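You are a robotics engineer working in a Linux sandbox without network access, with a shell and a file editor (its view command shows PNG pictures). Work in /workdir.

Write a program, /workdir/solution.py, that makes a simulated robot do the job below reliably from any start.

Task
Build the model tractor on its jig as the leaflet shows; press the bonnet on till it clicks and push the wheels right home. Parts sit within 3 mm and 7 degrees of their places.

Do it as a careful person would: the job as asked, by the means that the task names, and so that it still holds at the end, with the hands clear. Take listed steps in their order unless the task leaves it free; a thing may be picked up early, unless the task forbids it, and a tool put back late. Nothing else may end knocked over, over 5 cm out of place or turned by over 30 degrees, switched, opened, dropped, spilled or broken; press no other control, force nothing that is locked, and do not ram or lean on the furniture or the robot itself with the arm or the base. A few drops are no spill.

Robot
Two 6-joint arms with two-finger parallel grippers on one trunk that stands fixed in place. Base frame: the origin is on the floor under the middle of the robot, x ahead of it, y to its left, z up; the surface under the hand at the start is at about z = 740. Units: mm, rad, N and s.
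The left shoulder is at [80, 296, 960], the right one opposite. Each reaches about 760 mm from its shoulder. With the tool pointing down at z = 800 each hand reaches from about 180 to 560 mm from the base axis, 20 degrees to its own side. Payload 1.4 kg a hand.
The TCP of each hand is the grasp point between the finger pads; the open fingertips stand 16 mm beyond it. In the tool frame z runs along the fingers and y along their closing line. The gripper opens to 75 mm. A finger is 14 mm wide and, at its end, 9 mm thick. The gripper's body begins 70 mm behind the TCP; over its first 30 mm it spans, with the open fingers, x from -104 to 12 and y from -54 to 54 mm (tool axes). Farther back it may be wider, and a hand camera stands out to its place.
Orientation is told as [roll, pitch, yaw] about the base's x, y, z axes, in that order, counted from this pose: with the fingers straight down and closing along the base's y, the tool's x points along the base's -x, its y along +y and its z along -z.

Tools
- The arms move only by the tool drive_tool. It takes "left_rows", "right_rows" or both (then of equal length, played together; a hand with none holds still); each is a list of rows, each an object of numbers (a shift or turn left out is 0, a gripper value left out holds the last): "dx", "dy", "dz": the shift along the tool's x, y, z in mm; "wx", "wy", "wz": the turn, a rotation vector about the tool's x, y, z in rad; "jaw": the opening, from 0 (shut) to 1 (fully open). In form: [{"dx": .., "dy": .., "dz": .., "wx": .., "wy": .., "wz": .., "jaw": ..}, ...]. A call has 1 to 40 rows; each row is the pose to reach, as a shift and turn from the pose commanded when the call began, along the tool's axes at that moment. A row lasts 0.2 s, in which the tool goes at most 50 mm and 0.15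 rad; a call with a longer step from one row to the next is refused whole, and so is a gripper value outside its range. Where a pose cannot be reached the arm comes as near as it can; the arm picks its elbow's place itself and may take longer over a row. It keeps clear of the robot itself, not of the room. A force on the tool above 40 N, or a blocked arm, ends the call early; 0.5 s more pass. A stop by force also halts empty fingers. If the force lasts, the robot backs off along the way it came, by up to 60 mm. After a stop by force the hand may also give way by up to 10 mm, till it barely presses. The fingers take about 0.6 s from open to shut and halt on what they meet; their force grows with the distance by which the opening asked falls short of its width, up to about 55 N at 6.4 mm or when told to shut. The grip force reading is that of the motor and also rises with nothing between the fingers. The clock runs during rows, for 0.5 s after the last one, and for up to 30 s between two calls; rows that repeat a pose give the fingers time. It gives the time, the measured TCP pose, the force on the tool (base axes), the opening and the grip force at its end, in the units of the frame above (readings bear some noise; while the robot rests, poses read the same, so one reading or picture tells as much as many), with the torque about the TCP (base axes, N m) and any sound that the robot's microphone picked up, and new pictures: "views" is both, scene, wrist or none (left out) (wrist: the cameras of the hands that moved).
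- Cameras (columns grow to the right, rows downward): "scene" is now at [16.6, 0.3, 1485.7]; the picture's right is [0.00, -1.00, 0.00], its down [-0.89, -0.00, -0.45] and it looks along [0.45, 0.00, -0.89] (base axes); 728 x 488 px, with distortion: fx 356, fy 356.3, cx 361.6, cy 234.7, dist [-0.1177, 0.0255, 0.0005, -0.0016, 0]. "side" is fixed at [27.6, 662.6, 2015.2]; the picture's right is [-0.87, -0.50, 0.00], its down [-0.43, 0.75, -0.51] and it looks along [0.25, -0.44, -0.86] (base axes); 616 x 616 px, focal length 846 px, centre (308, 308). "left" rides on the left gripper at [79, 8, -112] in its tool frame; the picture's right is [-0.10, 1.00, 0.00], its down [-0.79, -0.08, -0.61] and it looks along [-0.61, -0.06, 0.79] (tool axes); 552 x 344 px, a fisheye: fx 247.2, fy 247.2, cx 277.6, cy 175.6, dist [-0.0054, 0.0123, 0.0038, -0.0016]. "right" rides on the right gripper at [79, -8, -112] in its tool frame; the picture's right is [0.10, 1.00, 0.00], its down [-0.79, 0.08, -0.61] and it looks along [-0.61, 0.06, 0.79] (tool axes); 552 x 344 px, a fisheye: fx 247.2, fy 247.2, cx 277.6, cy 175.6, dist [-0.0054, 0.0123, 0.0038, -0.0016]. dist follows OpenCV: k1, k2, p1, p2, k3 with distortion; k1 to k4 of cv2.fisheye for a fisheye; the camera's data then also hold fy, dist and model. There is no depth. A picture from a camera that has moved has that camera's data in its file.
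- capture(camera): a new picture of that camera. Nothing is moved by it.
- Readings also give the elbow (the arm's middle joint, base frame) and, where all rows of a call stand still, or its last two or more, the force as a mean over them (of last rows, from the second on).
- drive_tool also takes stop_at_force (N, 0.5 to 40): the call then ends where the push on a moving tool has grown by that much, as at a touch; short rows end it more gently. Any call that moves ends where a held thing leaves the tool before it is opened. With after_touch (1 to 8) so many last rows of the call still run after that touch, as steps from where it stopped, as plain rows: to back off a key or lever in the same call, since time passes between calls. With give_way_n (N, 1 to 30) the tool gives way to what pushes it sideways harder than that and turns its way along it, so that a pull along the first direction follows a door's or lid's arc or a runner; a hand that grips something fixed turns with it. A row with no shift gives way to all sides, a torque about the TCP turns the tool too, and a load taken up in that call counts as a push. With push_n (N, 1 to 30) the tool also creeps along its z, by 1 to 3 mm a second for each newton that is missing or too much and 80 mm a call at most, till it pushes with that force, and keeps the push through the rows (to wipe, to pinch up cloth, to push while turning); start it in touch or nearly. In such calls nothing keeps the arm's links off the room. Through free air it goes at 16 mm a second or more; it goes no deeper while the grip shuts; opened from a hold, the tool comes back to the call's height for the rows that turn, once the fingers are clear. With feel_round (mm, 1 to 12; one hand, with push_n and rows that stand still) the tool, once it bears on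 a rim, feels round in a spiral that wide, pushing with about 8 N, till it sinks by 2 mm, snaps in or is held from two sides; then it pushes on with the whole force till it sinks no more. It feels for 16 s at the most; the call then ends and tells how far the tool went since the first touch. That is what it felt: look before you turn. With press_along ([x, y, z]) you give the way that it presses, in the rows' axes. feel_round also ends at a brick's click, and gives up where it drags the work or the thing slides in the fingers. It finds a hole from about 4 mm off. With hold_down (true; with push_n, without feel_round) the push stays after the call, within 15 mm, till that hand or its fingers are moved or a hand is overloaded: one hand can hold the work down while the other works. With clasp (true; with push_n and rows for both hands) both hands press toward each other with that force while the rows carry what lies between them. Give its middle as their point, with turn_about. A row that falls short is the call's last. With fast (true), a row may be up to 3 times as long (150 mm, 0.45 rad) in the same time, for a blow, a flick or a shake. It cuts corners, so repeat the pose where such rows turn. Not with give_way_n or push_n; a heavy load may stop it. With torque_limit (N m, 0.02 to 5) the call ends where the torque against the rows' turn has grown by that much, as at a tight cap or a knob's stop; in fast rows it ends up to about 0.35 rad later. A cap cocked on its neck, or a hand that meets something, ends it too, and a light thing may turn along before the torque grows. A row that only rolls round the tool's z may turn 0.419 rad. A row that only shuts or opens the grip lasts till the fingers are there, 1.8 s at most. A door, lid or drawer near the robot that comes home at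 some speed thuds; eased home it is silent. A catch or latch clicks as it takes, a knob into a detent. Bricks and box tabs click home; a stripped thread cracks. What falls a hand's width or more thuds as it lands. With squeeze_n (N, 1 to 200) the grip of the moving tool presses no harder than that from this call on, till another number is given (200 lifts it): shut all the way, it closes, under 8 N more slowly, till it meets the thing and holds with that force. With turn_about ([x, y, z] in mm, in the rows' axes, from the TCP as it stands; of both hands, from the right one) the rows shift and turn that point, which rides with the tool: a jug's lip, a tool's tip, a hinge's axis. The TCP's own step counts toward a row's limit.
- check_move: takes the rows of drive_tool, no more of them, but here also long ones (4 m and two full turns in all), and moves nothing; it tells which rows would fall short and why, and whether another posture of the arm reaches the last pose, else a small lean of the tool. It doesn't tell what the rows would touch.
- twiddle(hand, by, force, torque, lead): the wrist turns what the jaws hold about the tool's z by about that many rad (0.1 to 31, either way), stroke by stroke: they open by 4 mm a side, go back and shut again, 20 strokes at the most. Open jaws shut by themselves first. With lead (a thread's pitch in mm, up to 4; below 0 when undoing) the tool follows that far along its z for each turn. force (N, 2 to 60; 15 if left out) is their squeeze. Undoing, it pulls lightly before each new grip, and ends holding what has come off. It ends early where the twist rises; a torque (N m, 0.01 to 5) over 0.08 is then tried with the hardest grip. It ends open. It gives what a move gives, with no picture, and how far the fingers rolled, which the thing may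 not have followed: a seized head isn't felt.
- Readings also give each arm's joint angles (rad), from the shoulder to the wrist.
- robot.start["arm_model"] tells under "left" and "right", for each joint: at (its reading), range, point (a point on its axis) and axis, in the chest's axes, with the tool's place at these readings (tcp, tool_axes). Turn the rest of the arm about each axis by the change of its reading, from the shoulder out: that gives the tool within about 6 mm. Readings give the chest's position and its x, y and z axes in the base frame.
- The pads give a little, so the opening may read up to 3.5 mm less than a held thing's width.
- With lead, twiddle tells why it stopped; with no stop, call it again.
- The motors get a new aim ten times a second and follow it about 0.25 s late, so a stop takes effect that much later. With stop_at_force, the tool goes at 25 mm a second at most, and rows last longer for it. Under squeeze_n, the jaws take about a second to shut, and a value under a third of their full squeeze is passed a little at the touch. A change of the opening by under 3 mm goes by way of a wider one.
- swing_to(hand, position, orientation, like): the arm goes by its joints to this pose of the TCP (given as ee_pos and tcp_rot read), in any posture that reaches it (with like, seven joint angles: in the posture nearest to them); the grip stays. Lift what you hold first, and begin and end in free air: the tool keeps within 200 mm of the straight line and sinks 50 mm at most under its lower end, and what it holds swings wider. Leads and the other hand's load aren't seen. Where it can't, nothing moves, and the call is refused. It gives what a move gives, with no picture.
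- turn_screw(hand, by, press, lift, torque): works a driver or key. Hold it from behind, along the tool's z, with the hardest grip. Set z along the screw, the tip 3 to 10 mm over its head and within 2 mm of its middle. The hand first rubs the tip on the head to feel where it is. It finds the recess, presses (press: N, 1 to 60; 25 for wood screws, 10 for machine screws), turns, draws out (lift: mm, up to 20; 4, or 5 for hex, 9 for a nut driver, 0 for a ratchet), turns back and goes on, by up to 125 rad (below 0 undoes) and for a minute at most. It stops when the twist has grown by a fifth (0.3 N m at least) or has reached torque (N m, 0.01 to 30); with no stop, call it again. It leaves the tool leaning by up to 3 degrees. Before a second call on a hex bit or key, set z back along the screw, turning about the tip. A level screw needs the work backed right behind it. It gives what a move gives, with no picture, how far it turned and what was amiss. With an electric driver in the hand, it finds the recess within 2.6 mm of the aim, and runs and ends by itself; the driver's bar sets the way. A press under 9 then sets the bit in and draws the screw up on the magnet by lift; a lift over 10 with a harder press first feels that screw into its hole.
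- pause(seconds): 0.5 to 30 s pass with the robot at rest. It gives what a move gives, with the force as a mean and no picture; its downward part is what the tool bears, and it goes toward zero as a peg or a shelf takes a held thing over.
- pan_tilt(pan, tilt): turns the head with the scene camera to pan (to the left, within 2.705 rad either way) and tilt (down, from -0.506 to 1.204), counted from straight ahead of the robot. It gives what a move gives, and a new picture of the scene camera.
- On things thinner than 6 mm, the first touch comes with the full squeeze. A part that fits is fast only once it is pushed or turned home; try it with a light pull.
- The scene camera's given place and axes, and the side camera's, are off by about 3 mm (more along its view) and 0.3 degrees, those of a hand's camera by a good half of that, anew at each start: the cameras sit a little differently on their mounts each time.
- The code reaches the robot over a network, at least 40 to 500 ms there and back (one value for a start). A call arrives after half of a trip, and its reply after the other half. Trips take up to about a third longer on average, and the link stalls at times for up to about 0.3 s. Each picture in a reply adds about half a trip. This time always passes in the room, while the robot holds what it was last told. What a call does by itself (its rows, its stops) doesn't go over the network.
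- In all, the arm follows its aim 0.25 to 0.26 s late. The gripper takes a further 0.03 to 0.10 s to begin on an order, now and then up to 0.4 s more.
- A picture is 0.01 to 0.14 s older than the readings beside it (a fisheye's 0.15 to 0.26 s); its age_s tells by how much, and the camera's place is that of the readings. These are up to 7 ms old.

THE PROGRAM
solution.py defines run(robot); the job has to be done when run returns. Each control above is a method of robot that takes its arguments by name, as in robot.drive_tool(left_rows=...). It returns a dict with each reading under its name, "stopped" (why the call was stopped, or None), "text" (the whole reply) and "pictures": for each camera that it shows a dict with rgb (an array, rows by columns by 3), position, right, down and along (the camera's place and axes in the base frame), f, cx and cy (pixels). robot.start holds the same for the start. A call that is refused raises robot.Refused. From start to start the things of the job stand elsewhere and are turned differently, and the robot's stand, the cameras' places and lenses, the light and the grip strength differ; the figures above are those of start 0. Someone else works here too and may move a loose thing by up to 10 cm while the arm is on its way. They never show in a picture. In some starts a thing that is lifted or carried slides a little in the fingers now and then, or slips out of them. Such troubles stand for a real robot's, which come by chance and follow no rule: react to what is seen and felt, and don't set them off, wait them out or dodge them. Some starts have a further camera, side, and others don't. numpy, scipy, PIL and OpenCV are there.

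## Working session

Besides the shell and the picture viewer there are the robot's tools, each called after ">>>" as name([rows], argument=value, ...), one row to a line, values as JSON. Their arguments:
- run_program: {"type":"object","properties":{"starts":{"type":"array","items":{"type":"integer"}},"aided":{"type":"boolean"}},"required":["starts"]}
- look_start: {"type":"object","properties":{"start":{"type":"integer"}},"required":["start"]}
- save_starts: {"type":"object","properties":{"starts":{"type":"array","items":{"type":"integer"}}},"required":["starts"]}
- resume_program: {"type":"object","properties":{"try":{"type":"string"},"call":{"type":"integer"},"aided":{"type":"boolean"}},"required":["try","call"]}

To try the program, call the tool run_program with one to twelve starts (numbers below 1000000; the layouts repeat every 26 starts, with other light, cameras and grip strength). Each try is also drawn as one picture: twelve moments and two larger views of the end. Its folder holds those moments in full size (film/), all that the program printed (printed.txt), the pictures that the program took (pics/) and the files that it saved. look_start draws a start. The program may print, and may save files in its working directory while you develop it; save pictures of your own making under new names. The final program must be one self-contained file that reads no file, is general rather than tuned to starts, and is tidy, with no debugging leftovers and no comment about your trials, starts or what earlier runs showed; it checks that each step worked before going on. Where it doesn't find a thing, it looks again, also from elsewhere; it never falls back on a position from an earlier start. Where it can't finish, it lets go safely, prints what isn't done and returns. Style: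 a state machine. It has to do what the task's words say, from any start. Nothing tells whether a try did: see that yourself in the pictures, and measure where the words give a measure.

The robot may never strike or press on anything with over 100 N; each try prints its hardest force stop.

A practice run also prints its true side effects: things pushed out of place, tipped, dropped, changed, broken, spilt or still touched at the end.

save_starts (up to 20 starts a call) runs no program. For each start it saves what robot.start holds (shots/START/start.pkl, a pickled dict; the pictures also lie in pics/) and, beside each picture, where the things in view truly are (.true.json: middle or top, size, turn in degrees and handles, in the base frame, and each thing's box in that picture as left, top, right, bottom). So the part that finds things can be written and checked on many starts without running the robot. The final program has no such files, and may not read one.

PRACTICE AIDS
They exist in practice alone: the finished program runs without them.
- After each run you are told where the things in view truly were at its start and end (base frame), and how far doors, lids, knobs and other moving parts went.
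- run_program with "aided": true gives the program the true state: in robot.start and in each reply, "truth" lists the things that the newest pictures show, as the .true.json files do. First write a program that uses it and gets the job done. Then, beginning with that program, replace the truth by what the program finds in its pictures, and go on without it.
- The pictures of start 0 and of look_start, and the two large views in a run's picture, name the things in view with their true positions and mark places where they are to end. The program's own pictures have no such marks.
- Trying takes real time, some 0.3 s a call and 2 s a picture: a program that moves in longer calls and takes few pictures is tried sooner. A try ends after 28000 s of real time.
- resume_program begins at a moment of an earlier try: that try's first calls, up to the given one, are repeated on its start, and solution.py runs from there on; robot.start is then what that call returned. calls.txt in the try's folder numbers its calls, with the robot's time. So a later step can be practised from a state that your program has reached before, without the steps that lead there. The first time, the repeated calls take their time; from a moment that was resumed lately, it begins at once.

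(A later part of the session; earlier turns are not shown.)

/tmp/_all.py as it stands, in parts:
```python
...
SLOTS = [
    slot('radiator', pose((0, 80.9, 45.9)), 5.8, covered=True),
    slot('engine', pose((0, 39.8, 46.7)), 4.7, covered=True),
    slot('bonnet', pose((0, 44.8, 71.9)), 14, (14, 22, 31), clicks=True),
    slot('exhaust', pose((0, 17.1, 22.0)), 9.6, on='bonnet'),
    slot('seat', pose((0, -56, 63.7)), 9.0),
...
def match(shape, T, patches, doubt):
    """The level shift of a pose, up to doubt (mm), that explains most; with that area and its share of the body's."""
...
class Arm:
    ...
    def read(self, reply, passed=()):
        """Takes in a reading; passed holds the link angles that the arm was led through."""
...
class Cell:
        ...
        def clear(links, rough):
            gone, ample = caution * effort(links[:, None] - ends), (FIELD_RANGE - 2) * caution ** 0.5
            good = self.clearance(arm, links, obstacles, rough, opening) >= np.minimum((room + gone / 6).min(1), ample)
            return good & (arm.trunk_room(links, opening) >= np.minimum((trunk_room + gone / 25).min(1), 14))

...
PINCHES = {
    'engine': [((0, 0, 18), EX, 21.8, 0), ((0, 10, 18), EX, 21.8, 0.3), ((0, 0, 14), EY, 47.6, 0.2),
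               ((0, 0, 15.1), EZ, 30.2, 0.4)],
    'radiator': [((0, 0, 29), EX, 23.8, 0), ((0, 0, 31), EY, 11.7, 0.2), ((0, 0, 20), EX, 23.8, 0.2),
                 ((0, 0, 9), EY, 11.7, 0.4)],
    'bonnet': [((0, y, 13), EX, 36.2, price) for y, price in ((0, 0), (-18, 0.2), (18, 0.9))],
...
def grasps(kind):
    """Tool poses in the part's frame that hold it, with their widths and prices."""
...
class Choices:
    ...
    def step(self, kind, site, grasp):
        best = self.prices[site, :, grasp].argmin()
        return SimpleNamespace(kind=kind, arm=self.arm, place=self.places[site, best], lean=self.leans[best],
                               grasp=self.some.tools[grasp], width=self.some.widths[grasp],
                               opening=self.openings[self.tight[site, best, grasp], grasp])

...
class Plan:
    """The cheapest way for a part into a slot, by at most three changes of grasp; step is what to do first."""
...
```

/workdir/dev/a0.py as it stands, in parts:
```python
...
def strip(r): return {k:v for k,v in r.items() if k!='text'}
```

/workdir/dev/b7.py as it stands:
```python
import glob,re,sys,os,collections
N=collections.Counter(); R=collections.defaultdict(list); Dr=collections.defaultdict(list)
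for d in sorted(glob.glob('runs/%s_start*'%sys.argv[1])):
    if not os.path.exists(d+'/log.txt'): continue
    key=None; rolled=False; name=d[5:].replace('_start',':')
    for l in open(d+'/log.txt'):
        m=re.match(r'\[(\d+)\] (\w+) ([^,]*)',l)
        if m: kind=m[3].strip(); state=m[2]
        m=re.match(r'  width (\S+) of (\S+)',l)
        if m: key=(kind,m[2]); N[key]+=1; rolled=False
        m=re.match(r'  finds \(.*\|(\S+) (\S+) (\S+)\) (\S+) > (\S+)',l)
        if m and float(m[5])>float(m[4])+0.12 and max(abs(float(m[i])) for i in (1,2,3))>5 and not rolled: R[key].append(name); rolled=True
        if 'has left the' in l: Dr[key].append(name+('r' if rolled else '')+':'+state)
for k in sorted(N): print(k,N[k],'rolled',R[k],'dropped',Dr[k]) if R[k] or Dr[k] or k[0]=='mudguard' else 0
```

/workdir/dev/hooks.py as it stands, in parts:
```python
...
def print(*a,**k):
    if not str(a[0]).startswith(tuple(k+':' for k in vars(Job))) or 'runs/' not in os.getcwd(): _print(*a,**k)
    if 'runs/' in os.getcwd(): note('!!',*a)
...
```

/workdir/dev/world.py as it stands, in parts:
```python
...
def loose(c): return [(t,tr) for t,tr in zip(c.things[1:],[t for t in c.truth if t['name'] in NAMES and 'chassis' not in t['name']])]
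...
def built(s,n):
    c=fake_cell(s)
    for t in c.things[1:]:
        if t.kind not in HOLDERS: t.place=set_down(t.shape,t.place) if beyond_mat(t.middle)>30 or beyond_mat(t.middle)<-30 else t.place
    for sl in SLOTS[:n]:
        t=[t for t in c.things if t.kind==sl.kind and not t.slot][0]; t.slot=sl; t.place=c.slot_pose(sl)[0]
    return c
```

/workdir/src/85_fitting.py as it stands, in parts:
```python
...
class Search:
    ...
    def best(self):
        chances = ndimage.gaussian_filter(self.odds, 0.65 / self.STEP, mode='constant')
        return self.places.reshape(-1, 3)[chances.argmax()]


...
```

>>> run_program(starts=[208,210,212,213,215,216,217,219,220,221], aided=true)

```text
start 208: the program ran to its end; ended at 1171 s after 648 calls; force stops 0; side effects: none; picture: runs/039_start208/film.png
truly, at the start (base frame, mm): engine block middle [315.0, 376.0, 761.0], turned 39.0 degrees; radiator middle [581.0, 125.0, 770.0], turned 112.0 degrees; exhaust stack middle [475.0, 210.0, 776.0], turned -90.0 degrees; steering wheel middle [506.0, 369.0, 747.0], turned -12.0 degrees; tractor seat middle [282.0, 250.0, 759.0], turned 35.0 degrees; mudguard middle [570.0, 284.0, 759.0], turned -148.0 degrees; big rear wheel middle [340.0, -140.0, 791.0], turned -90.0 degrees; small front wheel middle [555.0, -85.0, 774.0], turned -90.0 degrees; mudguard middle [570.0, 193.0, 759.0], turned -140.0 degrees; big rear wheel middle [440.0, -200.0, 791.0], turned -90.0 degrees; small front wheel middle [555.0, -180.0, 774.0], turned -90.0 degrees; bonnet middle [384.0, 347.0, 766.0], turned 93.0 degrees; tractor chassis middle [420.0, 50.0, 816.0], turned -90.0 degrees; tractor kit board middle [455.0, 50.0, 769.0], turned -90.0 degrees
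truly, at the end (base frame, mm): engine block middle [420.0, 90.0, 811.0], turned -90.0 degrees; radiator middle [420.0, 131.0, 816.0], turned 90.0 degrees; exhaust stack middle [421.0, 112.0, 870.0], turned 34.0 degrees; steering wheel middle [421.0, 34.0, 850.0], turned -18.0 degrees; tractor seat middle [421.0, -6.0, 833.0], turned -90.0 degrees; mudguard middle [458.0, -5.0, 829.0], turned -90.0 degrees; big rear wheel middle [374.0, -5.0, 800.0], turned -90.0 degrees; small front wheel middle [461.0, 120.0, 782.0], turned -89.0 degrees; mudguard middle [384.0, -5.0, 829.0], turned 90.0 degrees; big rear wheel middle [468.0, -4.0, 800.0], turned -90.0 degrees; small front wheel middle [380.0, 120.0, 782.0], turned -89.0 degrees; bonnet middle [420.0, 95.0, 838.0], turned -90.0 degrees
the tractor is built
rss 344 cpu 162

start 210: the program ran to its end; ended at 1453 s after 714 calls; force stops 0; side effects: none; picture: runs/039_start210/film.png
truly, at the start (base frame, mm): engine block middle [414.0, 368.0, 755.0], turned 98.0 degrees; radiator middle [262.0, 236.0, 760.0], turned -45.0 degrees; exhaust stack middle [475.0, 160.0, 776.0], turned -90.0 degrees; steering wheel middle [435.0, 293.0, 756.0], turned 88.0 degrees; tractor seat middle [604.0, 73.0, 769.0], turned 125.0 degrees; mudguard middle [466.0, 116.0, 759.0], turned 3.0 degrees; big rear wheel middle [340.0, -190.0, 791.0], turned -90.0 degrees; small front wheel middle [555.0, -135.0, 774.0], turned -90.0 degrees; mudguard middle [484.0, -221.0, 759.0], turned -98.0 degrees; big rear wheel middle [440.0, -250.0, 791.0], turned -90.0 degrees; small front wheel middle [555.0, -230.0, 774.0], turned -90.0 degrees; bonnet middle [405.0, 206.0, 766.0], turned -90.0 degrees;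 tractor chassis middle [420.0, 0.0, 816.0], turned -90.0 degrees; tractor kit board middle [455.0, 0.0, 769.0], turned -90.0 degrees
truly, at the end (base frame, mm): engine block middle [420.0, 40.0, 811.0], turned 90.0 degrees; radiator middle [420.0, 81.0, 816.0], turned -90.0 degrees; exhaust stack middle [419.0, 63.0, 870.0], turned 102.0 degrees; steering wheel middle [420.0, -15.0, 850.0], turned 29.0 degrees; tractor seat middle [421.0, -56.0, 833.0], turned -90.0 degrees; mudguard middle [384.0, -55.0, 829.0], turned 90.0 degrees; big rear wheel middle [374.0, -55.0, 800.0], turned -90.0 degrees; small front wheel middle [379.0, 70.0, 782.0], turned -90.0 degrees; mudguard middle [457.0, -54.0, 829.0], turned -90.0 degrees; big rear wheel middle [468.0, -54.0, 800.0], turned -90.0 degrees; small front wheel middle [462.0, 71.0, 782.0], turned -90.0 degrees; bonnet middle [420.0, 46.0, 838.0], turned -90.0 degrees
the tractor is built
rss 367 cpu 178

start 212: the program ran to its end; ended at 1175 s after 644 calls; force stops 0; side effects: none; picture: runs/039_start212/film.png
truly, at the start (base frame, mm): engine block middle [520.0, -40.0, 765.0], turned -131.0 degrees; radiator middle [323.0, -71.0, 770.0], turned 50.0 degrees; exhaust stack middle [475.0, 160.0, 776.0], turned -90.0 degrees; steering wheel middle [474.0, 229.0, 756.0], turned 91.0 degrees; tractor seat middle [448.0, 350.0, 759.0], turned -49.0 degrees; mudguard middle [552.0, 60.0, 759.0], turned -42.0 degrees; big rear wheel middle [340.0, -190.0, 791.0], turned -90.0 degrees; small front wheel middle [555.0, -135.0, 774.0], turned -90.0 degrees; mudguard middle [490.0, -180.0, 759.0], turned -115.0 degrees; big rear wheel middle [440.0, -250.0, 791.0], turned -90.0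 degrees; small front wheel middle [555.0, -230.0, 774.0], turned -90.0 degrees; bonnet middle [355.0, 159.0, 766.0], turned 88.0 degrees; tractor chassis middle [420.0, 0.0, 816.0], turned -90.0 degrees; tractor kit board middle [455.0, 0.0, 769.0], turned -90.0 degrees
truly, at the end (base frame, mm): engine block middle [420.0, 40.0, 811.0], turned -90.0 degrees; radiator middle [420.0, 81.0, 816.0], turned 90.0 degrees; exhaust stack middle [421.0, 63.0, 870.0], turned -101.0 degrees; steering wheel middle [421.0, -16.0, 850.0], turned 19.0 degrees; tractor seat middle [421.0, -56.0, 833.0], turned -90.0 degrees; mudguard middle [458.0, -54.0, 829.0], turned -90.0 degrees; big rear wheel middle [374.0, -55.0, 800.0], turned -90.0 degrees; small front wheel middle [380.0, 70.0, 782.0], turned 91.0 degrees; mudguard middle [384.0, -55.0, 829.0], turned 90.0 degrees; big rear wheel middle [468.0, -54.0, 800.0], turned -90.0 degrees; small front wheel middle [461.0, 71.0, 782.0], turned -90.0 degrees; bonnet middle [420.0, 46.0, 838.0], turned -90.0 degrees
the tractor is built
rss 353 cpu 173

start 213: the program ran to its end; ended at 1355 s after 767 calls; force stops 0; side effects: none; picture: runs/039_start213/film.png
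truly, at the start (base frame, mm): engine block middle [418.0, 339.0, 755.0], turned 23.0 degrees; radiator middle [541.0, 284.0, 770.0], turned -174.0 degrees; exhaust stack middle [475.0, 160.0, 776.0], turned -90.0 degrees; steering wheel middle [528.0, 230.0, 756.0], turned -47.0 degrees; tractor seat middle [294.0, 347.0, 753.0], turned 118.0 degrees; mudguard middle [615.0, -201.0, 760.0], turned 43.0 degrees; big rear wheel middle [340.0, -190.0, 791.0], turned -90.0 degrees; small front wheel middle [555.0, -135.0, 774.0], turned -90.0 degrees; mudguard middle [331.0, 41.0, 759.0], turned 98.0 degrees; big rear wheel middle [440.0, -250.0, 791.0], turned -90.0 degrees; small front wheel middle [555.0, -230.0, 774.0], turned -90.0 degrees; bonnet middle [405.0, 206.0, 766.0], turned -90.0 degrees
truly, at the end (base frame, mm): engine block middle [420.0, 40.0, 811.0], turned -90.0 degrees; radiator middle [420.0, 81.0, 816.0], turned 90.0 degrees; exhaust stack middle [419.0, 62.0, 870.0], turned -101.0 degrees; steering wheel middle [421.0, -16.0, 850.0], turned -89.0 degrees; tractor seat middle [421.0, -56.0, 833.0], turned -90.0 degrees; mudguard middle [384.0, -55.0, 829.0], turned 90.0 degrees; big rear wheel middle [374.0, -55.0, 800.0], turned -90.0 degrees; small front wheel middle [379.0, 70.0, 782.0], turned -89.0 degrees; mudguard middle [458.0, -55.0, 829.0], turned -90.0 degrees; big rear wheel middle [468.0, -55.0, 800.0], turned -90.0 degrees; small front wheel middle [461.0, 70.0, 782.0], turned -90.0 degrees; bonnet middle [420.0, 45.0, 838.0], turned -90.0 degrees
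the tractor is built
rss 356 cpu 177

start 215: the program ran to its end; ended at 1426 s after 706 calls; force stops 0; side effects: none; picture: runs/039_start215/film.png
truly, at the start (base frame, mm): engine block middle [305.0, -10.0, 765.0], turned -74.0 degrees; radiator middle [559.0, 198.0, 770.0], turned 89.0 degrees; exhaust stack middle [475.0, 60.0, 776.0], turned -90.0 degrees; steering wheel middle [438.0, 254.0, 746.0], turned 173.0 degrees; tractor seat middle [518.0, 96.0, 769.0], turned 144.0 degrees; mudguard middle [553.0, 7.0, 757.0], turned -25.0 degrees; big rear wheel middle [340.0, -290.0, 791.0], turned -90.0 degrees; small front wheel middle [555.0, -235.0, 774.0], turned -90.0 degrees; mudguard middle [308.0, -58.0, 759.0], turned -174.0 degrees; big rear wheel middle [440.0, -350.0, 791.0], turned -90.0 degrees; small front wheel middle [555.0, -330.0, 774.0], turned -90.0 degrees; bonnet middle [405.0, 106.0, 766.0], turned -90.0 degrees; tractor chassis middle [420.0, -100.0, 816.0], turned -90.0 degrees; tractor kit board middle [455.0, -100.0, 769.0], turned -90.0 degrees
truly, at the end (base frame, mm): engine block middle [420.0, -60.0, 811.0], turned -90.0 degrees; radiator middle [420.0, -19.0, 816.0], turned 90.0 degrees; exhaust stack middle [421.0, -38.0, 870.0], turned -58.0 degrees; steering wheel middle [419.0, -116.0, 850.0], turned 178.0 degrees; tractor seat middle [419.0, -156.0, 833.0], turned -90.0 degrees; mudguard middle [383.0, -154.0, 829.0], turned 90.0 degrees; big rear wheel middle [467.0, -155.0, 800.0], turned 90.0 degrees; small front wheel middle [461.0, -30.0, 782.0], turned -91.0 degrees; mudguard middle [456.0, -155.0, 829.0], turned -90.0 degrees; big rear wheel middle [601.0, -210.0, 763.0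], turned -80.0 degrees; small front wheel middle [379.0, -30.0, 782.0], turned -90.0 degrees; bonnet middle [420.0, -55.0, 838.0], turned -90.0 degrees; tractor chassis middle [420.0, -100.0, 816.0], turned -90.0 degrees
the rear wheel has left the right hand
not done: rear wheel, left
rss 357 cpu 217

start 216: the program ran to its end; ended at 1318 s after 729 calls; force stops 0; side effects: none; picture: runs/039_start216/film.png
truly, at the start (base frame, mm): engine block middle [511.0, -18.0, 765.0], turned 61.0 degrees; radiator middle [420.0, 295.0, 770.0], turned 170.0 degrees; exhaust stack middle [425.0, 210.0, 776.0], turned -90.0 degrees; steering wheel middle [455.0, 415.0, 746.0], turned 43.0 degrees; tractor seat middle [502.0, 307.0, 769.0], turned -119.0 degrees; mudguard middle [532.0, 211.0, 759.0], turned -177.0 degrees; big rear wheel middle [290.0, -140.0, 791.0], turned -90.0 degrees; small front wheel middle [505.0, -85.0, 774.0], turned -90.0 degrees; mudguard middle [441.0, -213.0, 755.0], turned -91.0 degrees; big rear wheel middle [390.0, -200.0, 791.0], turned -90.0 degrees; small front wheel middle [505.0, -180.0, 774.0], turned -90.0 degrees; bonnet middle [355.0, 256.0, 766.0], turned -90.0 degrees
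truly, at the end (base frame, mm): engine block middle [370.0, 90.0, 811.0], turned 91.0 degrees; radiator middle [369.0, 131.0, 816.0], turned 91.0 degrees; exhaust stack middle [371.0, 112.0, 870.0], turned -103.0 degrees; steering wheel middle [370.0, 34.0, 850.0], turned 27.0 degrees; tractor seat middle [371.0, -7.0, 833.0], turned -89.0 degrees; mudguard middle [407.0, -5.0, 829.0], turned -89.0 degrees; big rear wheel middle [324.0, -6.0, 800.0], turned -89.0 degrees; small front wheel middle [329.0, 119.0, 782.0], turned 91.0 degrees; mudguard middle [334.0, -6.0, 829.0], turned 91.0 degrees; big rear wheel middle [418.0, -5.0, 800.0], turned -89.0 degrees; small front wheel middle [411.0, 120.0, 782.0], turned -89.0 degrees; bonnet middle [370.0, 95.0, 838.0], turned -90.0 degrees
the tractor is built
rss 360 cpu 194

start 217: the program ran to its end; ended at 1345 s after 699 calls; force stops 0; side effects: none; picture: runs/039_start217/film.png
truly, at the start (base frame, mm): engine block middle [445.0, 376.0, 761.0], turned 87.0 degrees; radiator middle [540.0, 344.0, 770.0], turned 43.0 degrees; exhaust stack middle [475.0, 210.0, 776.0], turned -90.0 degrees; steering wheel middle [366.0, 399.0, 746.0], turned -40.0 degrees; tractor seat middle [273.0, 244.0, 759.0], turned 97.0 degrees; mudguard middle [449.0, 299.0, 759.0], turned 164.0 degrees; big rear wheel middle [340.0, -140.0, 791.0], turned -90.0 degrees; small front wheel middle [555.0, -85.0, 774.0], turned -90.0 degrees; mudguard middle [554.0, 15.0, 759.0], turned 20.0 degrees; big rear wheel middle [440.0, -200.0, 791.0], turned -90.0 degrees; small front wheel middle [555.0, -180.0, 774.0], turned -90.0 degrees; bonnet middle [355.0, 253.0, 766.0], turned -114.0 degrees; tractor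 chassis middle [420.0, 50.0, 816.0], turned -90.0 degrees; tractor kit board middle [455.0, 50.0, 769.0], turned -90.0 degrees
truly, at the end (base frame, mm): engine block middle [420.0, 90.0, 811.0], turned -90.0 degrees; radiator middle [420.0, 131.0, 816.0], turned -90.0 degrees; exhaust stack middle [419.0, 112.0, 870.0], turned 44.0 degrees; steering wheel middle [421.0, 34.0, 850.0], turned -95.0 degrees; tractor seat middle [421.0, -7.0, 833.0], turned -90.0 degrees; mudguard middle [458.0, -5.0, 829.0], turned -90.0 degrees; big rear wheel middle [374.0, -6.0, 800.0], turned -89.0 degrees; small front wheel middle [461.0, 120.0, 782.0], turned 91.0 degrees; mudguard middle [384.0, -6.0, 829.0], turned 90.0 degrees; big rear wheel middle [468.0, -5.0, 800.0], turned -90.0 degrees; small front wheel middle [379.0, 120.0, 782.0], turned -90.0 degrees; bonnet middle [420.0, 95.0, 838.0], turned -89.0 degrees
the tractor is built
rss 345 cpu 172

start 219: the program ran to its end; ended at 1473 s after 712 calls; force stops 0; side effects: none; picture: runs/039_start219/film.png
truly, at the start (base frame, mm): engine block middle [253.0, 255.0, 765.0], turned -34.0 degrees; radiator middle [342.0, 443.0, 760.0], turned -31.0 degrees; exhaust stack middle [425.0, 260.0, 776.0], turned -90.0 degrees; steering wheel middle [474.0, 367.0, 756.0], turned -37.0 degrees; tractor seat middle [538.0, 350.0, 769.0], turned -156.0 degrees; mudguard middle [479.0, 151.0, 759.0], turned -164.0 degrees; big rear wheel middle [290.0, -90.0, 791.0], turned -90.0 degrees; small front wheel middle [505.0, -35.0, 774.0], turned -90.0 degrees; mudguard middle [230.0, 103.0, 756.0], turned -108.0 degrees; big rear wheel middle [390.0, -150.0, 791.0], turned -90.0 degrees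; small front wheel middle [505.0, -130.0, 774.0], turned -90.0 degrees; bonnet middle [345.0, 346.0, 766.0], turned -74.0 degrees; tractor chassis middle [370.0, 100.0, 816.0], turned -90.0 degrees; tractor kit board middle [405.0, 100.0, 769.0], turned -90.0 degrees
truly, at the end (base frame, mm): engine block middle [370.0, 140.0, 811.0], turned 90.0 degrees; radiator middle [370.0, 181.0, 816.0], turned -90.0 degrees; exhaust stack middle [371.0, 162.0, 870.0], turned -101.0 degrees; steering wheel middle [370.0, 84.0, 850.0], turned 152.0 degrees; tractor seat middle [371.0, 44.0, 833.0], turned -90.0 degrees; mudguard middle [408.0, 46.0, 829.0], turned -90.0 degrees; big rear wheel middle [324.0, 45.0, 800.0], turned -90.0 degrees; small front wheel middle [411.0, 170.0, 782.0], turned -90.0 degrees; mudguard middle [334.0, 45.0, 829.0], turned 90.0 degrees; big rear wheel middle [418.0, 45.0, 800.0], turned -90.0 degrees; small front wheel middle [329.0, 170.0, 782.0], turned -93.0 degrees; bonnet middle [370.0, 145.0, 838.0], turned -90.0 degrees; tractor chassis middle [371.0, 100.0, 816.0], turned -90.0 degrees
the tractor is built
rss 346 cpu 199

start 220: the program ran to its end; ended at 1386 s after 792 calls; force stops 0; side effects: none; picture: runs/039_start220/film.png
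truly, at the start (base frame, mm): engine block middle [496.0, 246.0, 765.0], turned 114.0 degrees; radiator middle [392.0, 350.0, 752.0], turned 17.0 degrees; exhaust stack middle [475.0, 160.0, 776.0], turned -90.0 degrees; steering wheel middle [452.0, 379.0, 746.0], turned 19.0 degrees; tractor seat middle [609.0, 233.0, 769.0], turned 81.0 degrees; mudguard middle [311.0, 249.0, 759.0], turned 92.0 degrees; big rear wheel middle [340.0, -190.0, 791.0], turned -90.0 degrees; small front wheel middle [555.0, -135.0, 774.0], turned -90.0 degrees; mudguard middle [497.0, -135.0, 759.0], turned -167.0 degrees; big rear wheel middle [440.0, -250.0, 791.0], turned -90.0 degrees; small front wheel middle [555.0, -230.0, 774.0], turned -90.0 degrees; bonnet middle [414.0, 229.0, 766.0], turned 34.0 degrees; tractor chassis middle [420.0, 0.0, 816.0], turned -90.0 degrees; tractor kit board middle [455.0, 0.0, 769.0], turned -90.0 degrees
truly, at the end (base frame, mm): engine block middle [420.0, 39.0, 811.0], turned 90.0 degrees; radiator middle [420.0, 81.0, 816.0], turned -90.0 degrees; exhaust stack middle [421.0, 62.0, 870.0], turned 41.0 degrees; steering wheel middle [420.0, -16.0, 850.0], turned -90.0 degrees; tractor seat middle [421.0, -56.0, 833.0], turned -90.0 degrees; mudguard middle [458.0, -55.0, 829.0], turned -90.0 degrees; big rear wheel middle [374.0, -56.0, 800.0], turned -90.0 degrees; small front wheel middle [379.0, 70.0, 782.0], turned -89.0 degrees; mudguard middle [384.0, -55.0, 829.0], turned 90.0 degrees; big rear wheel middle [468.0, -55.0, 800.0], turned -90.0 degrees; small front wheel middle [462.0, 70.0, 782.0], turned -90.0 degrees; bonnet middle [420.0, 45.0, 838.0], turned -90.0 degrees
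the mudguard has left the left hand
the tractor is built
rss 364 cpu 173

start 221: the program ran to its end; ended at 1554 s after 731 calls; force stops 0; side effects: none; picture: runs/039_start221/film.png
truly, at the start (base frame, mm): engine block middle [479.0, 328.0, 761.0], turned 59.0 degrees; radiator middle [349.0, 183.0, 770.0], turned 176.0 degrees; exhaust stack middle [525.0, 160.0, 776.0], turned -90.0 degrees; steering wheel middle [573.0, 176.0, 756.0], turned 20.0 degrees; tractor seat middle [565.0, 119.0, 769.0], turned 150.0 degrees; mudguard middle [348.0, 7.0, 759.0], turned 113.0 degrees; big rear wheel middle [390.0, -190.0, 791.0], turned -90.0 degrees; small front wheel middle [605.0, -135.0, 774.0], turned -90.0 degrees; mudguard middle [563.0, 323.0, 757.0], turned -78.0 degrees; big rear wheel middle [490.0, -250.0, 791.0], turned -90.0 degrees; small front wheel middle [605.0, -230.0, 774.0], turned -90.0 degrees; bonnet middle [472.0, 157.0, 766.0], turned 107.0 degrees; tractor chassis middle [470.0, 0.0, 816.0], turned -90.0 degrees; tractor kit board middle [505.0, 0.0, 769.0], turned -90.0 degrees
truly, at the end (base frame, mm): engine block middle [470.0, 40.0, 811.0], turned -90.0 degrees; radiator middle [470.0, 82.0, 816.0], turned 90.0 degrees; exhaust stack middle [469.0, 63.0, 870.0], turned -104.0 degrees; steering wheel middle [471.0, -15.0, 850.0], turned -65.0 degrees; tractor seat middle [471.0, -56.0, 833.0], turned -90.0 degrees; mudguard middle [434.0, -54.0, 829.0], turned 90.0 degrees; big rear wheel middle [424.0, -55.0, 800.0], turned -90.0 degrees; small front wheel middle [511.0, 71.0, 782.0], turned -90.0 degrees; mudguard middle [508.0, -54.0, 829.0], turned -90.0 degrees; big rear wheel middle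 [518.0, -54.0, 800.0], turned -90.0 degrees; small front wheel middle [430.0, 70.0, 782.0], turned -89.0 degrees; bonnet middle [470.0, 46.0, 838.0], turned -90.0 degrees
the tractor is built
rss 350 cpu 168
```

```bash
cd /workdir; awk '/^\[[0-9]+\] choose rear wheel, left/{p=1} p' runs/039_start215/log.txt | cut -c1-150 | head -90; grep -h '^!!' runs/039_start*/log.txt | grep -v 'is built\|rss' | cut -c1-170 | sort | uniq -c | sort -rn
```

```text
[644] choose rear wheel, left
  board [0.5 0.2] -0.03
[649] examine rear wheel, left
  identify rear wheel rear wheel q0.68 e0.62 (181.2 -109.9 12.4|-0.8 97.3 -0.8)
[655] make_room rear wheel, left
!! make_room: no grasp takes the rear wheel to its place
[655] recover rear wheel, left
[655] choose rear wheel, left
  board [0.4 0.2] -0.00
[658] examine rear wheel, left
  identify rear wheel rear wheel q0.66 e0.60 (181.2 -110.2 12.5|-0.6 97.4 -1.0)
[664] make_room rear wheel, left
!! make_room: no grasp takes the rear wheel to its place
[664] recover rear wheel, left
[664] choose rear wheel, left
  board [0.5 0.1] -0.03
[667] examine rear wheel, left
  identify rear wheel rear wheel q0.66 e0.62 (181.2 -110.2 12.7|-1.5 97.0 -0.4)
[673] make_room rear wheel, left
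!! make_room: no grasp takes the rear wheel to its place
[673] recover rear wheel, left
[673] choose rear wheel, left
  board [0.5 0.2] -0.03
[676] examine rear wheel, left
  identify rear wheel rear wheel q0.68 e0.62 (181.3 -110.2 12.6|-5.9 96.9 3.5)
[682] make_room rear wheel, left
!! make_room: no grasp takes the rear wheel to its place
[682] recover rear wheel, left
[682] choose rear wheel, left
  board [0.2 0.2] -0.01
[685] examine rear wheel, left
  identify rear wheel rear wheel q0.67 e0.62 (181.1 -109.9 12.3|-0.5 97.2 -1.4)
[693] make_room rear wheel, left
!! make_room: no grasp takes the rear wheel to its place
[693] recover rear wheel, left
[693] choose rear wheel, left
  board [0.5 0.1] -0.02
[696] examine rear wheel, left
  identify rear wheel rear wheel q0.68 e0.62 (181.4 -109.5 12.2|-0.7 97.0 -0.1)
[704] give_up rear wheel, left
[704] finish rear wheel, left
!! not done: rear wheel, left
!! rss 357 cpu 217
      5 !! make_room: no grasp takes the rear wheel to its place
      3 !! enter: the mudguard has turned in the hand
      2 !! insert: the right arm cannot go that way
      1 !! the rear wheel has left the right hand
      1 !! the mudguard has left the left hand
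      1 !! take: the left hand has not got the seat as meant
      1 !! take: the left hand does not get to its place
      1 !! not done: rear wheel, left
      1 !! inspect: no hand can look at the tractor
      1 !! insert: the right hand was stopped in row 21 (right hand): the held thing left the tool; the commanded pose is now the measured one
      1 !! insert: the left hand was stopped in row 12 (left hand): the held thing left the tool; the commanded pose is now the measured one
      1 !! hand_over: the right arm cannot go that way
      1 !! examine: the steering wheel is not where it seemed to be
      1 !! examine: the radiator is not where it seemed to be
      1 !! examine: no hand can look there
      1 !! enter: the right hand is at the end of its reach
```

View /workdir/runs/039_start215/film.png

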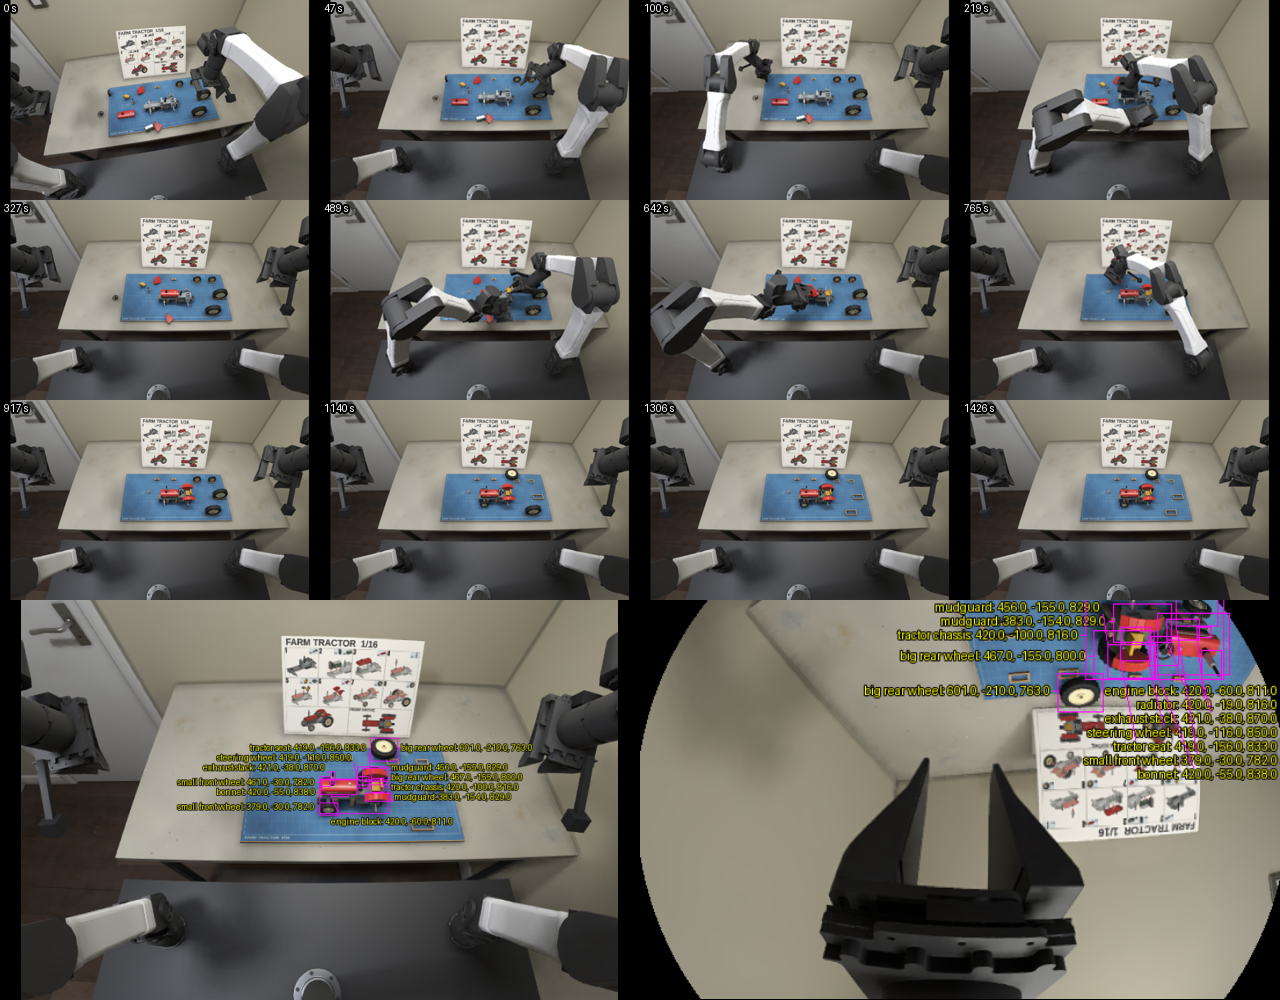

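```bash
cd /workdir; grep -B12 -A14 'rear wheel has left' runs/039_start215/log.txt | cut -c1-170; echo; grep -B12 -A3 'mudguard has left' runs/039_start220/log.txt | cut -c1-170; python3 dev/b7.py '03[2-9]'; grep -h 'width .* of 20.5' runs/03[2-9]*/log.txt | wc -l; grep -n '^HOLDERS' -A12 src/45_models.py | head -14; grep -n 'def rests' -A22 src/52_search.py
```

```text
  plan 0.1 take/right insert/right
[579] examine rear wheel, right
  identify rear wheel rear wheel q0.81 e0.68 (20.1 -250.3 41.1|90.0 0.1 0.1)
  plan 0.1 take/right insert/right
[585] take rear wheel, right
  refit (-0.4 0.3 0.5|0.0 0.1 -0.1) 0.81 103 pics/637_right.png
  reach [ 0.5 -0.9  1.1] [-0.6  0.  -0. ]
  width 20.7 of 20.5 (1.2 -0.6 0.6|0.0 0.5 -0.0)
  grip (-0.1 0.2 0.4|0.3 -0.0 -0.2) [70.9 70.9 66.2 70.9] 104 pics/643_right.png
  plan 0.0 insert/right
[594] insert rear wheel, right
   >> 596 heard: thud | stopped in row 21 (right hand): the held thing left the tool; the commanded pose is now the measured one
!! the rear wheel has left the right hand
!! insert: the right hand was stopped in row 21 (right hand): the held thing left the tool; the commanded pose is now the measured one
[596] recover rear wheel, right
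[596] choose rear wheel, right
  board [0.3 0.1] 0.00
holder rear wheel -0.78
  plan 1.3 take/right insert/right
[600] examine rear wheel, right
  identify rear wheel rear wheel q0.78 e0.67 (-80.2 -189.8 41.1|90.0 -0.4 0.6)
  plan 1.3 take/right insert/right
[606] take rear wheel, right
  refit (0.5 -0.6 -0.3|0.0 0.5 0.4) 0.76 103 pics/659_right.png
  reach [0.4 1.1 2.5] [ 0.2 -0.4  0.3]
  reach [ 0.6  0.4 -0.6] [ 0.2  0.2 -0.1]
  width 21.3 of 20.5 (-0.2 1.1 -0.2|-0.0 0.1 -0.1)

  finds (-4.2 0.1 1.6|0.3 -4.3 -0.2) 0.51 > 0.51 205 2
[500] enter mudguard, left
  grip (3.4 -0.6 -2.8|0.3 0.7 -0.2) [37.1 35.7 35.3 36.1] 182 pics/549_right.png
  finds (3.8 4.7 -1.7|9.4 0.5 -1.4) 0.37 > 0.56 201 2
  hover [2.5 -2.1 12.0|-9.2 0.0 -2.0] 0.56 0.54 bias [ 6.4  0.6 -1. ] [ 0.4  0.5 -1. ] (0.3 -1.2 0.2|0.1 0.1 -0.0) 2
!! enter: the mudguard has turned in the hand
[504] recover mudguard, left
  grip (0.5 -1.1 -0.4|0.1 -1.3 0.8) [64.9 64.7 64.8 64.9] 261 pics/556_right.png
  board [0.1 0.1] 0.02
  plan 2.8 insert/left
[515] insert mudguard, left
   >> 517 heard: thud | stopped in row 12 (left hand): the held thing left the tool; the commanded pose is now the measured one
!! the mudguard has left the left hand
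!! insert: the left hand was stopped in row 12 (left hand): the held thing left the tool; the commanded pose is now the measured one
[517] recover mudguard, left
[517] choose mudguard, left
('front wheel', '47.0') 107 rolled [] dropped ['036:133:examine']
('mudguard', '18.4') 39 rolled [] dropped ['034:120:recover']
('mudguard', '20.5') 1 rolled [] dropped []
('mudguard', '3.0') 86 rolled [] dropped []
('mudguard', '3.6') 21 rolled [] dropped []
('mudguard', '36.2') 9 rolled [] dropped []
('mudguard', '63.8') 146 rolled ['037:174', '037:175', '037:175', '038:188', '038:200', '038:200', '039:215', '039:217', '039:220', '039:221'] dropped ['034:106:insert', '034:120:take', '034:120:insert', '036:147:enter', '038:188r:insert', '038:200r:hand_over', '039:220r:insert']
('rear wheel', '20.5') 123 rolled [] dropped ['039:215:insert']
('seat', '27.1') 60 rolled ['039:213'] dropped []
124
23:HOLDERS = {'exhaust': [(55, 160, 0)], 'front wheel': [(135, -135, 24.2), (135, -230, 24.2)],
24-           'rear wheel': [(-80, -190, 41), (20, -250, 41)]}
25-FIXTURES = [(JIG, pose()), (Shape(rod(2, (0, 0), 7.7, (0, 7.6), 'wood', 12)), pose(HOLDERS['exhaust'][0]))]
26-FIXTURES += [(Shape(pocket(0, 0, *half, 4, (0, height), 'wood')), pose((x, y, 0)))
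27-             for half, height, places in (((2.7, 9.8), 8, [(145, 110, 0), (145, 5, 0)]),
28-                                          ((7.5, 16), 5.5, HOLDERS['front wheel']),
29-                                          ((12, 27.5), 6, HOLDERS['rear wheel'])) for x, y, _ in places]
30-
31-
32-def bonnet_solids():
33-    roof = [(s * x, z) for x, z in ((18.1, 15.7), (15.4, 19.3), (9, 21.6), (3, 22.3)) for s in (-1, 1)]
34-    top = [(x, y, z) for x, z in roof for y in (-45.9, 42.3)] + [(x, 46.1, 9.9 + 0.37 * z) for x, z in roof]
35-    top += [(x, y, 14.7) for x in pm(18.1) for y in (-45.9, 46.1)]
33:def rests(kind):
34-    """The turns in which a part can lie on level ground, each with the angle that it takes to tip it over."""
35-    shape, found = SHAPES[kind], []
36-    hulls = [ConvexHull(v) for v, _ in shape.solids]
37-    centre = np.average([hull.points.mean(0) for hull in hulls], 0, [hull.volume for hull in hulls])
38-    for plane in np.unique(ConvexHull(shape.corners).equations.round(3), axis=0):
39-        down, height = unit(plane[:3]), -plane[:3] @ centre - plane[3]
40-        R = Rotation.align_vectors([-EZ], [down])[0].as_matrix()
41-        pts = (shape.corners - centre) @ R.T
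42-        feet = pts[pts[:, 2] < 0.25 - height, :2]
43-        found.append((np.degrees(np.arctan2(-ConvexHull(feet, qhull_options='QJ').equations[:, 2].max(), height)), R))
44-    kept = []
45-    for steadiness, R in sorted(found, key=lambda rest: -rest[0]):
46-        if steadiness > 3 and all((symmetries(kind)[:, :3, :3] @ other[2] @ R[2]).max() < 0.93 for _, other in kept):
47-            kept.append((steadiness, R))
48-    return kept
49-
50-
51-@lru_cache
52-def resting_turns(kind):
53-    """Poses about the part's middle: each way to rest, turned round the vertical in steps."""
54-    kept = np.zeros((0, 4, 4))
55-    for T in np.concatenate([turns_about(EZ, 24) @ pose(R=R) for _, R in rests(kind)]):
```

```bash
cd /workdir; cat > dev/b10.py <<'E'
import glob,re,sys,os,collections
D=collections.defaultdict(list); H=collections.defaultdict(list)
for d in sorted(glob.glob('runs/%s_start*'%sys.argv[1])):
    if not os.path.exists(d+'/log.txt'): continue
    cur=None; w=None
    for l in open(d+'/log.txt'):
        m=re.match(r'\[(\d+)\] (\w+) (.*)',l)
        if m:
            state=m[2]
            if state=='insert' and 'mudguard' in m[3]: cur=[]; D[w,m[3][10]].append(cur)
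            elif state=='hand_over': cur=[m[3][:4]]; H[0].append(cur)
            elif state not in('enter','push_home','release'): cur=None
            continue
        m=re.match(r'  width (\S+) of (\S+)',l)
        if m: w=m[2]
        if cur is None: continue
        if l.startswith('  peck'): cur.append('p')
        if l.startswith('  wiggle'): cur.append('w')
        if l.startswith('  pressed'): cur.append('P')
        if l.startswith('!!') and 'has left' not in l: cur.append('!'+l.split(': ',1)[-1].strip()[-18:].replace(' ','_'))
for k in sorted(D): print(k,len(D[k]),dict(collections.Counter(''.join(c) for c in D[k])))
print(collections.Counter(''.join(c) for c in H[0]))
E
python3 dev/b10.py '03[3-9]'; cat > dev/b11.py <<'E'
exec(open('/workdir/dev/world.py').read())
import io,contextlib
P=PINCHES['mudguard']
msgs=[]
def note(*a): msgs.append(' '.join(map(str,a)))
for s in map(int,sys.argv[1:]):
    o=[]
    for n in (6,7):
      for extra in (0,6):
        PINCHES['mudguard']=[(a,b,w,p+extra*(w==63.8)) for a,b,w,p in P]; grasps.cache_clear()
        c=built(s,n); best=None
        for th in c.loose():
            if th.kind=='mudguard':
                msgs.clear(); p=Plan(c,th,SLOTS[n])
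                if best is None or p.price<best[0]: best=(p.price,msgs[-1] if msgs else '',p.step and p.step.width)
        o.append('%.1f %s w%s'%(best[0],''.join(x[0] for x in best[1].split()[2:]),best[2]))
    print(s,' | '.join(o))
E
(OMP_NUM_THREADS=1 timeout 560 python3 -u dev/b11.py 0 1 2 3 6 7 8 10 > /tmp/o1 2>&1 & OMP_NUM_THREADS=1 timeout 560 python3 -u dev/b11.py 11 13 17 18 19 21 23 24 > /tmp/o2 2>&1; wait); cat /tmp/o1 /tmp/o2
```

```text
('18.4', 'l') 26 {'pP': 6, 'ppP': 3, '!s_not_where_it_was': 2, '!e_end_of_its_reach': 3, 'pwP': 5, 'pPPP': 3, 'pwPP': 3, 'pP!cannot_go_that_way': 1}
('18.4', 'r') 13 {'pwP': 2, '!s_not_where_it_was': 4, 'pPPP': 3, 'pppP': 1, 'pP': 2, 'ppwwP': 1}
('3.0', 'l') 2 {'pwP!e_end_of_its_reach': 1, 'pPPP': 1}
('63.8', 'l') 40 {'pwPP': 1, 'pwP': 9, 'pP': 15, 'pwppwP': 1, '!nd_as_it_should_be': 1, '!w_the_measured_one': 4, 'pPPP': 1, 'pppwPPP': 1, 'pwpwPPP': 1, 'pwpP': 1, 'pwppwPP': 1, '!turned_in_the_hand': 3, 'ppwPPP': 1}
('63.8', 'r') 58 {'ppP': 3, 'pP': 16, 'pwP': 20, 'pppppppppp!ard_does_not_go_in': 1, 'pwPP': 1, 'pPP': 1, 'ppwppppppp!s_not_where_it_was': 1, '!e_end_of_its_reach': 7, '!s_not_where_it_was': 2, 'ppppppwpwP': 1, 'pwp!w_the_measured_one': 1, 'ppwP': 2, '!turned_in_the_hand': 2}
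Counter({'mudg': 110, 'fron': 35, 'engi': 7, 'mudg!s_not_where_it_was': 2, 'mudg!nd_as_it_should_be': 1, 'fron!nd_as_it_should_be': 1, 'engi!s_not_where_it_was': 1, 'mudg!w_the_measured_one': 1, 'mudg!cannot_go_that_way': 1})
0 4.9 thi w3.0 | 5.1 thi w3.0 | 5.3 thi w63.8 | 5.8 thi w3.0
1 5.6 thi w3.0 | 6.6 thi w3.0 | 5.6 tpi w3.0 | 8.3 thi w3.0
2 5.0 thi w63.8 | 5.6 thi w3.0 | 5.0 thi w3.0 | 5.0 thi w3.0
3 5.3 thi w63.8 | 11.1 thi w63.8 | 5.0 thi w63.8 | 11.0 thi w63.8
6 4.6 thi w3.0 | 5.1 thi w3.0 | 4.9 tpi w63.8 | 5.7 thi w3.0
7 4.8 thi w63.8 | 5.8 thi w3.0 | 2.0 ti w63.8 | 7.7 thi w3.0
8 4.9 thi w63.8 | 8.7 thhi w3.0 | 8.4 thhi w63.8 | 14.6 thhi w63.8
10 6.5 thi w63.8 | 7.2 thi w3.0 | 4.9 tpi w3.0 | 5.0 thi w3.0
11 5.2 thi w63.8 | 5.3 thi w3.0 | 5.0 thi w3.0 | 5.0 thi w3.0
13 4.6 thi w3.0 | 4.9 thi w3.0 | 4.9 tpi w3.0 | 5.1 thi w3.0
17 5.7 thi w63.8 | 8.6 thi w3.0 | 5.8 thi w3.0 | 5.8 thi w3.0
18 5.7 thi w3.0 | 7.5 thi w3.0 | 2.4 ti w3.0 | 2.4 ti w3.0
19 6.0 thi w63.8 | 8.8 tphi w3.0 | 5.7 tpi w63.8 | 9.8 thhi w3.0
21 2.5 ti w63.8 | 6.1 ti w18.4 | 5.9 thi w3.0 | 6.0 thi w3.0
23 5.5 thi w63.8 | 6.6 thi w3.0 | 5.7 tpi w3.0 | 8.1 thi w3.0
24 4.7 thi w3.0 | 5.7 thi w3.0 | 4.9 tpi w3.0 | 5.0 thi w3.0
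```

```bash
cd /workdir; grep -l 'chassis is not where it was' runs/03[3-9]*/log.txt | tr '\n' ' '; echo; for f in $(grep -l 'chassis is not where it was' runs/03[6-9]*/log.txt); do echo $f; grep -B3 'chassis is not where it was' $f | cut -c1-140; done | head -50; echo; for s in 208 210 212 213 215 216 217 219 220 221; do grep -B5 'inspect: no hand\|has not got the seat\|does not get to\|cannot go that' runs/039_start$s/log.txt | cut -c1-165 | sed "s/^/$s /"; done
```

```text
runs/033_start25/log.txt runs/034_start120/log.txt runs/036_start133/log.txt 
runs/036_start133/log.txt
  plan 1.1 insert/right
[783] insert front wheel, right
  leaning 0.13 0.19 (12.0 0.8 5.8|-0.1 -18.7 -0.4)
!! insert: the chassis is not where it was
--
  plan 3.6 insert/right
[809] insert front wheel, right
  leaning 0.10 0.19 (8.8 0.7 3.8|-0.0 -10.7 0.1)
!! insert: the chassis is not where it was
--
  plan 3.0 insert/right
[832] insert front wheel, right
  leaning 0.08 0.16 (-12.3 0.0 5.3|-0.0 17.0 -0.1)
!! insert: the chassis is not where it was
--
  plan 5.8 insert/right
[855] insert front wheel, right
  leaning 0.12 0.19 (-12.4 0.3 6.3|0.2 14.3 -0.1)
!! insert: the chassis is not where it was
--
  plan 6.9 insert/right
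[870] insert front wheel, right
  leaning 0.14 0.22 (8.5 0.8 4.2|-0.1 -12.9 -0.1)
!! insert: the chassis is not where it was
--
  plan 8.8 insert/right
[885] insert front wheel, right
  leaning 0.12 0.16 (18.1 -0.2 7.7|0.0 -20.6 -0.0)
!! insert: the chassis is not where it was
--
  plan 10.0 insert/right
[900] insert front wheel, right
  leaning 0.11 0.15 (5.9 0.8 2.1|-0.1 -8.4 0.0)
!! insert: the chassis is not where it was

213   refit (0.1 0.1 0.3|-0.4 -0.5 -0.3) 0.74 127 pics/268_left.png
213   reach [ 1.1  5.4 -5.2] [ 2.2  0.7 -0.3]
213   reach [ 4.6 -3.8 -1.1] [-0.4 -1.2 -0.4]
213   reach [ 1.5 -1.3 -1.2] [-0.2 -0.3 -0.2]
213   width 0.0 of 27.1 (-2.1 -0.5 -3.1|0.1 -0.4 -0.5)
213 !! take: the left hand has not got the seat as meant
213 --
213   width 46.4 of 47.0 (-0.3 1.2 -0.2|-0.2 -0.1 -0.3)
213   grip (-0.8 0.1 -0.4|0.0 -0.4 0.0) [62.4 63.1 19.1 62.4] 146 pics/664_right.png
213   plan 0.6 insert/right
213 [616] insert front wheel, left
213   SHORT row 30: the arm would meet the robot's body; short by 9.0 mm and 0.017 rad; no clear posture reaches the last 
213 !! insert: the right arm cannot go that way
213 --
213   grip (0.5 -0.1 2.5|-0.0 -0.8 -0.0) [64.8 64.9 64.2 64.9] 234 pics/669_left.png
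213   board [-0.3  0.4] 0.01
213   plan 1.3 insert/right
213 [626] insert front wheel, left
213   SHORT row 28: the arm would meet the robot's body; short by 16.0 mm and 0.0 rad; no clear posture reaches the last p
213 !! insert: the right arm cannot go that way
219   grip (-1.3 -1.9 1.4|-0.8 -1.0 -1.4) [76.1 76.6 74.9 76.1] 111 pics/468_left.png
219   plan 4.8 hand_over/left insert/right
219 [424] hand_over mudguard, left
219   grip (0.3 0.1 0.0|0.2 0.2 0.2) [70.8 68.8 66.8 69. ] 111 pics/471_left.png
219   SHORT row 40: joint 6 at its end (1 is at the shoulder); short by 2.0 mm and 1.763 rad; another posture of the arm r
219 !! hand_over: the right arm cannot go that way
219 --
219   seating rear wheel, left [0.2 -0.4 -0.3|-0.6 -1.0 -0.6] 0.66 131 pics/754_right.png
219 [702] tick_off rear wheel, left
219    truth chassis [371.0, 100.0, 816.0] -90.0 0
219 [702] choose 
219 [702] inspect 
219 !! inspect: no hand can look at the tractor
220 [240] take seat
220   refit (0.2 -0.3 0.1|-0.9 0.3 -0.2) 0.71 141 pics/277_left.png
220   reach [-3.6 -1.1 -5.4] [ 0.1  0.9 -0.1]
220   reach [2.5 1.4 3.2] [ 0.1 -0.6  0.2]
220   reach [-2.4 -0.1 -3.5] [ 0.3  0.6 -0.1]
220 !! take: the left hand does not get to its place
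```

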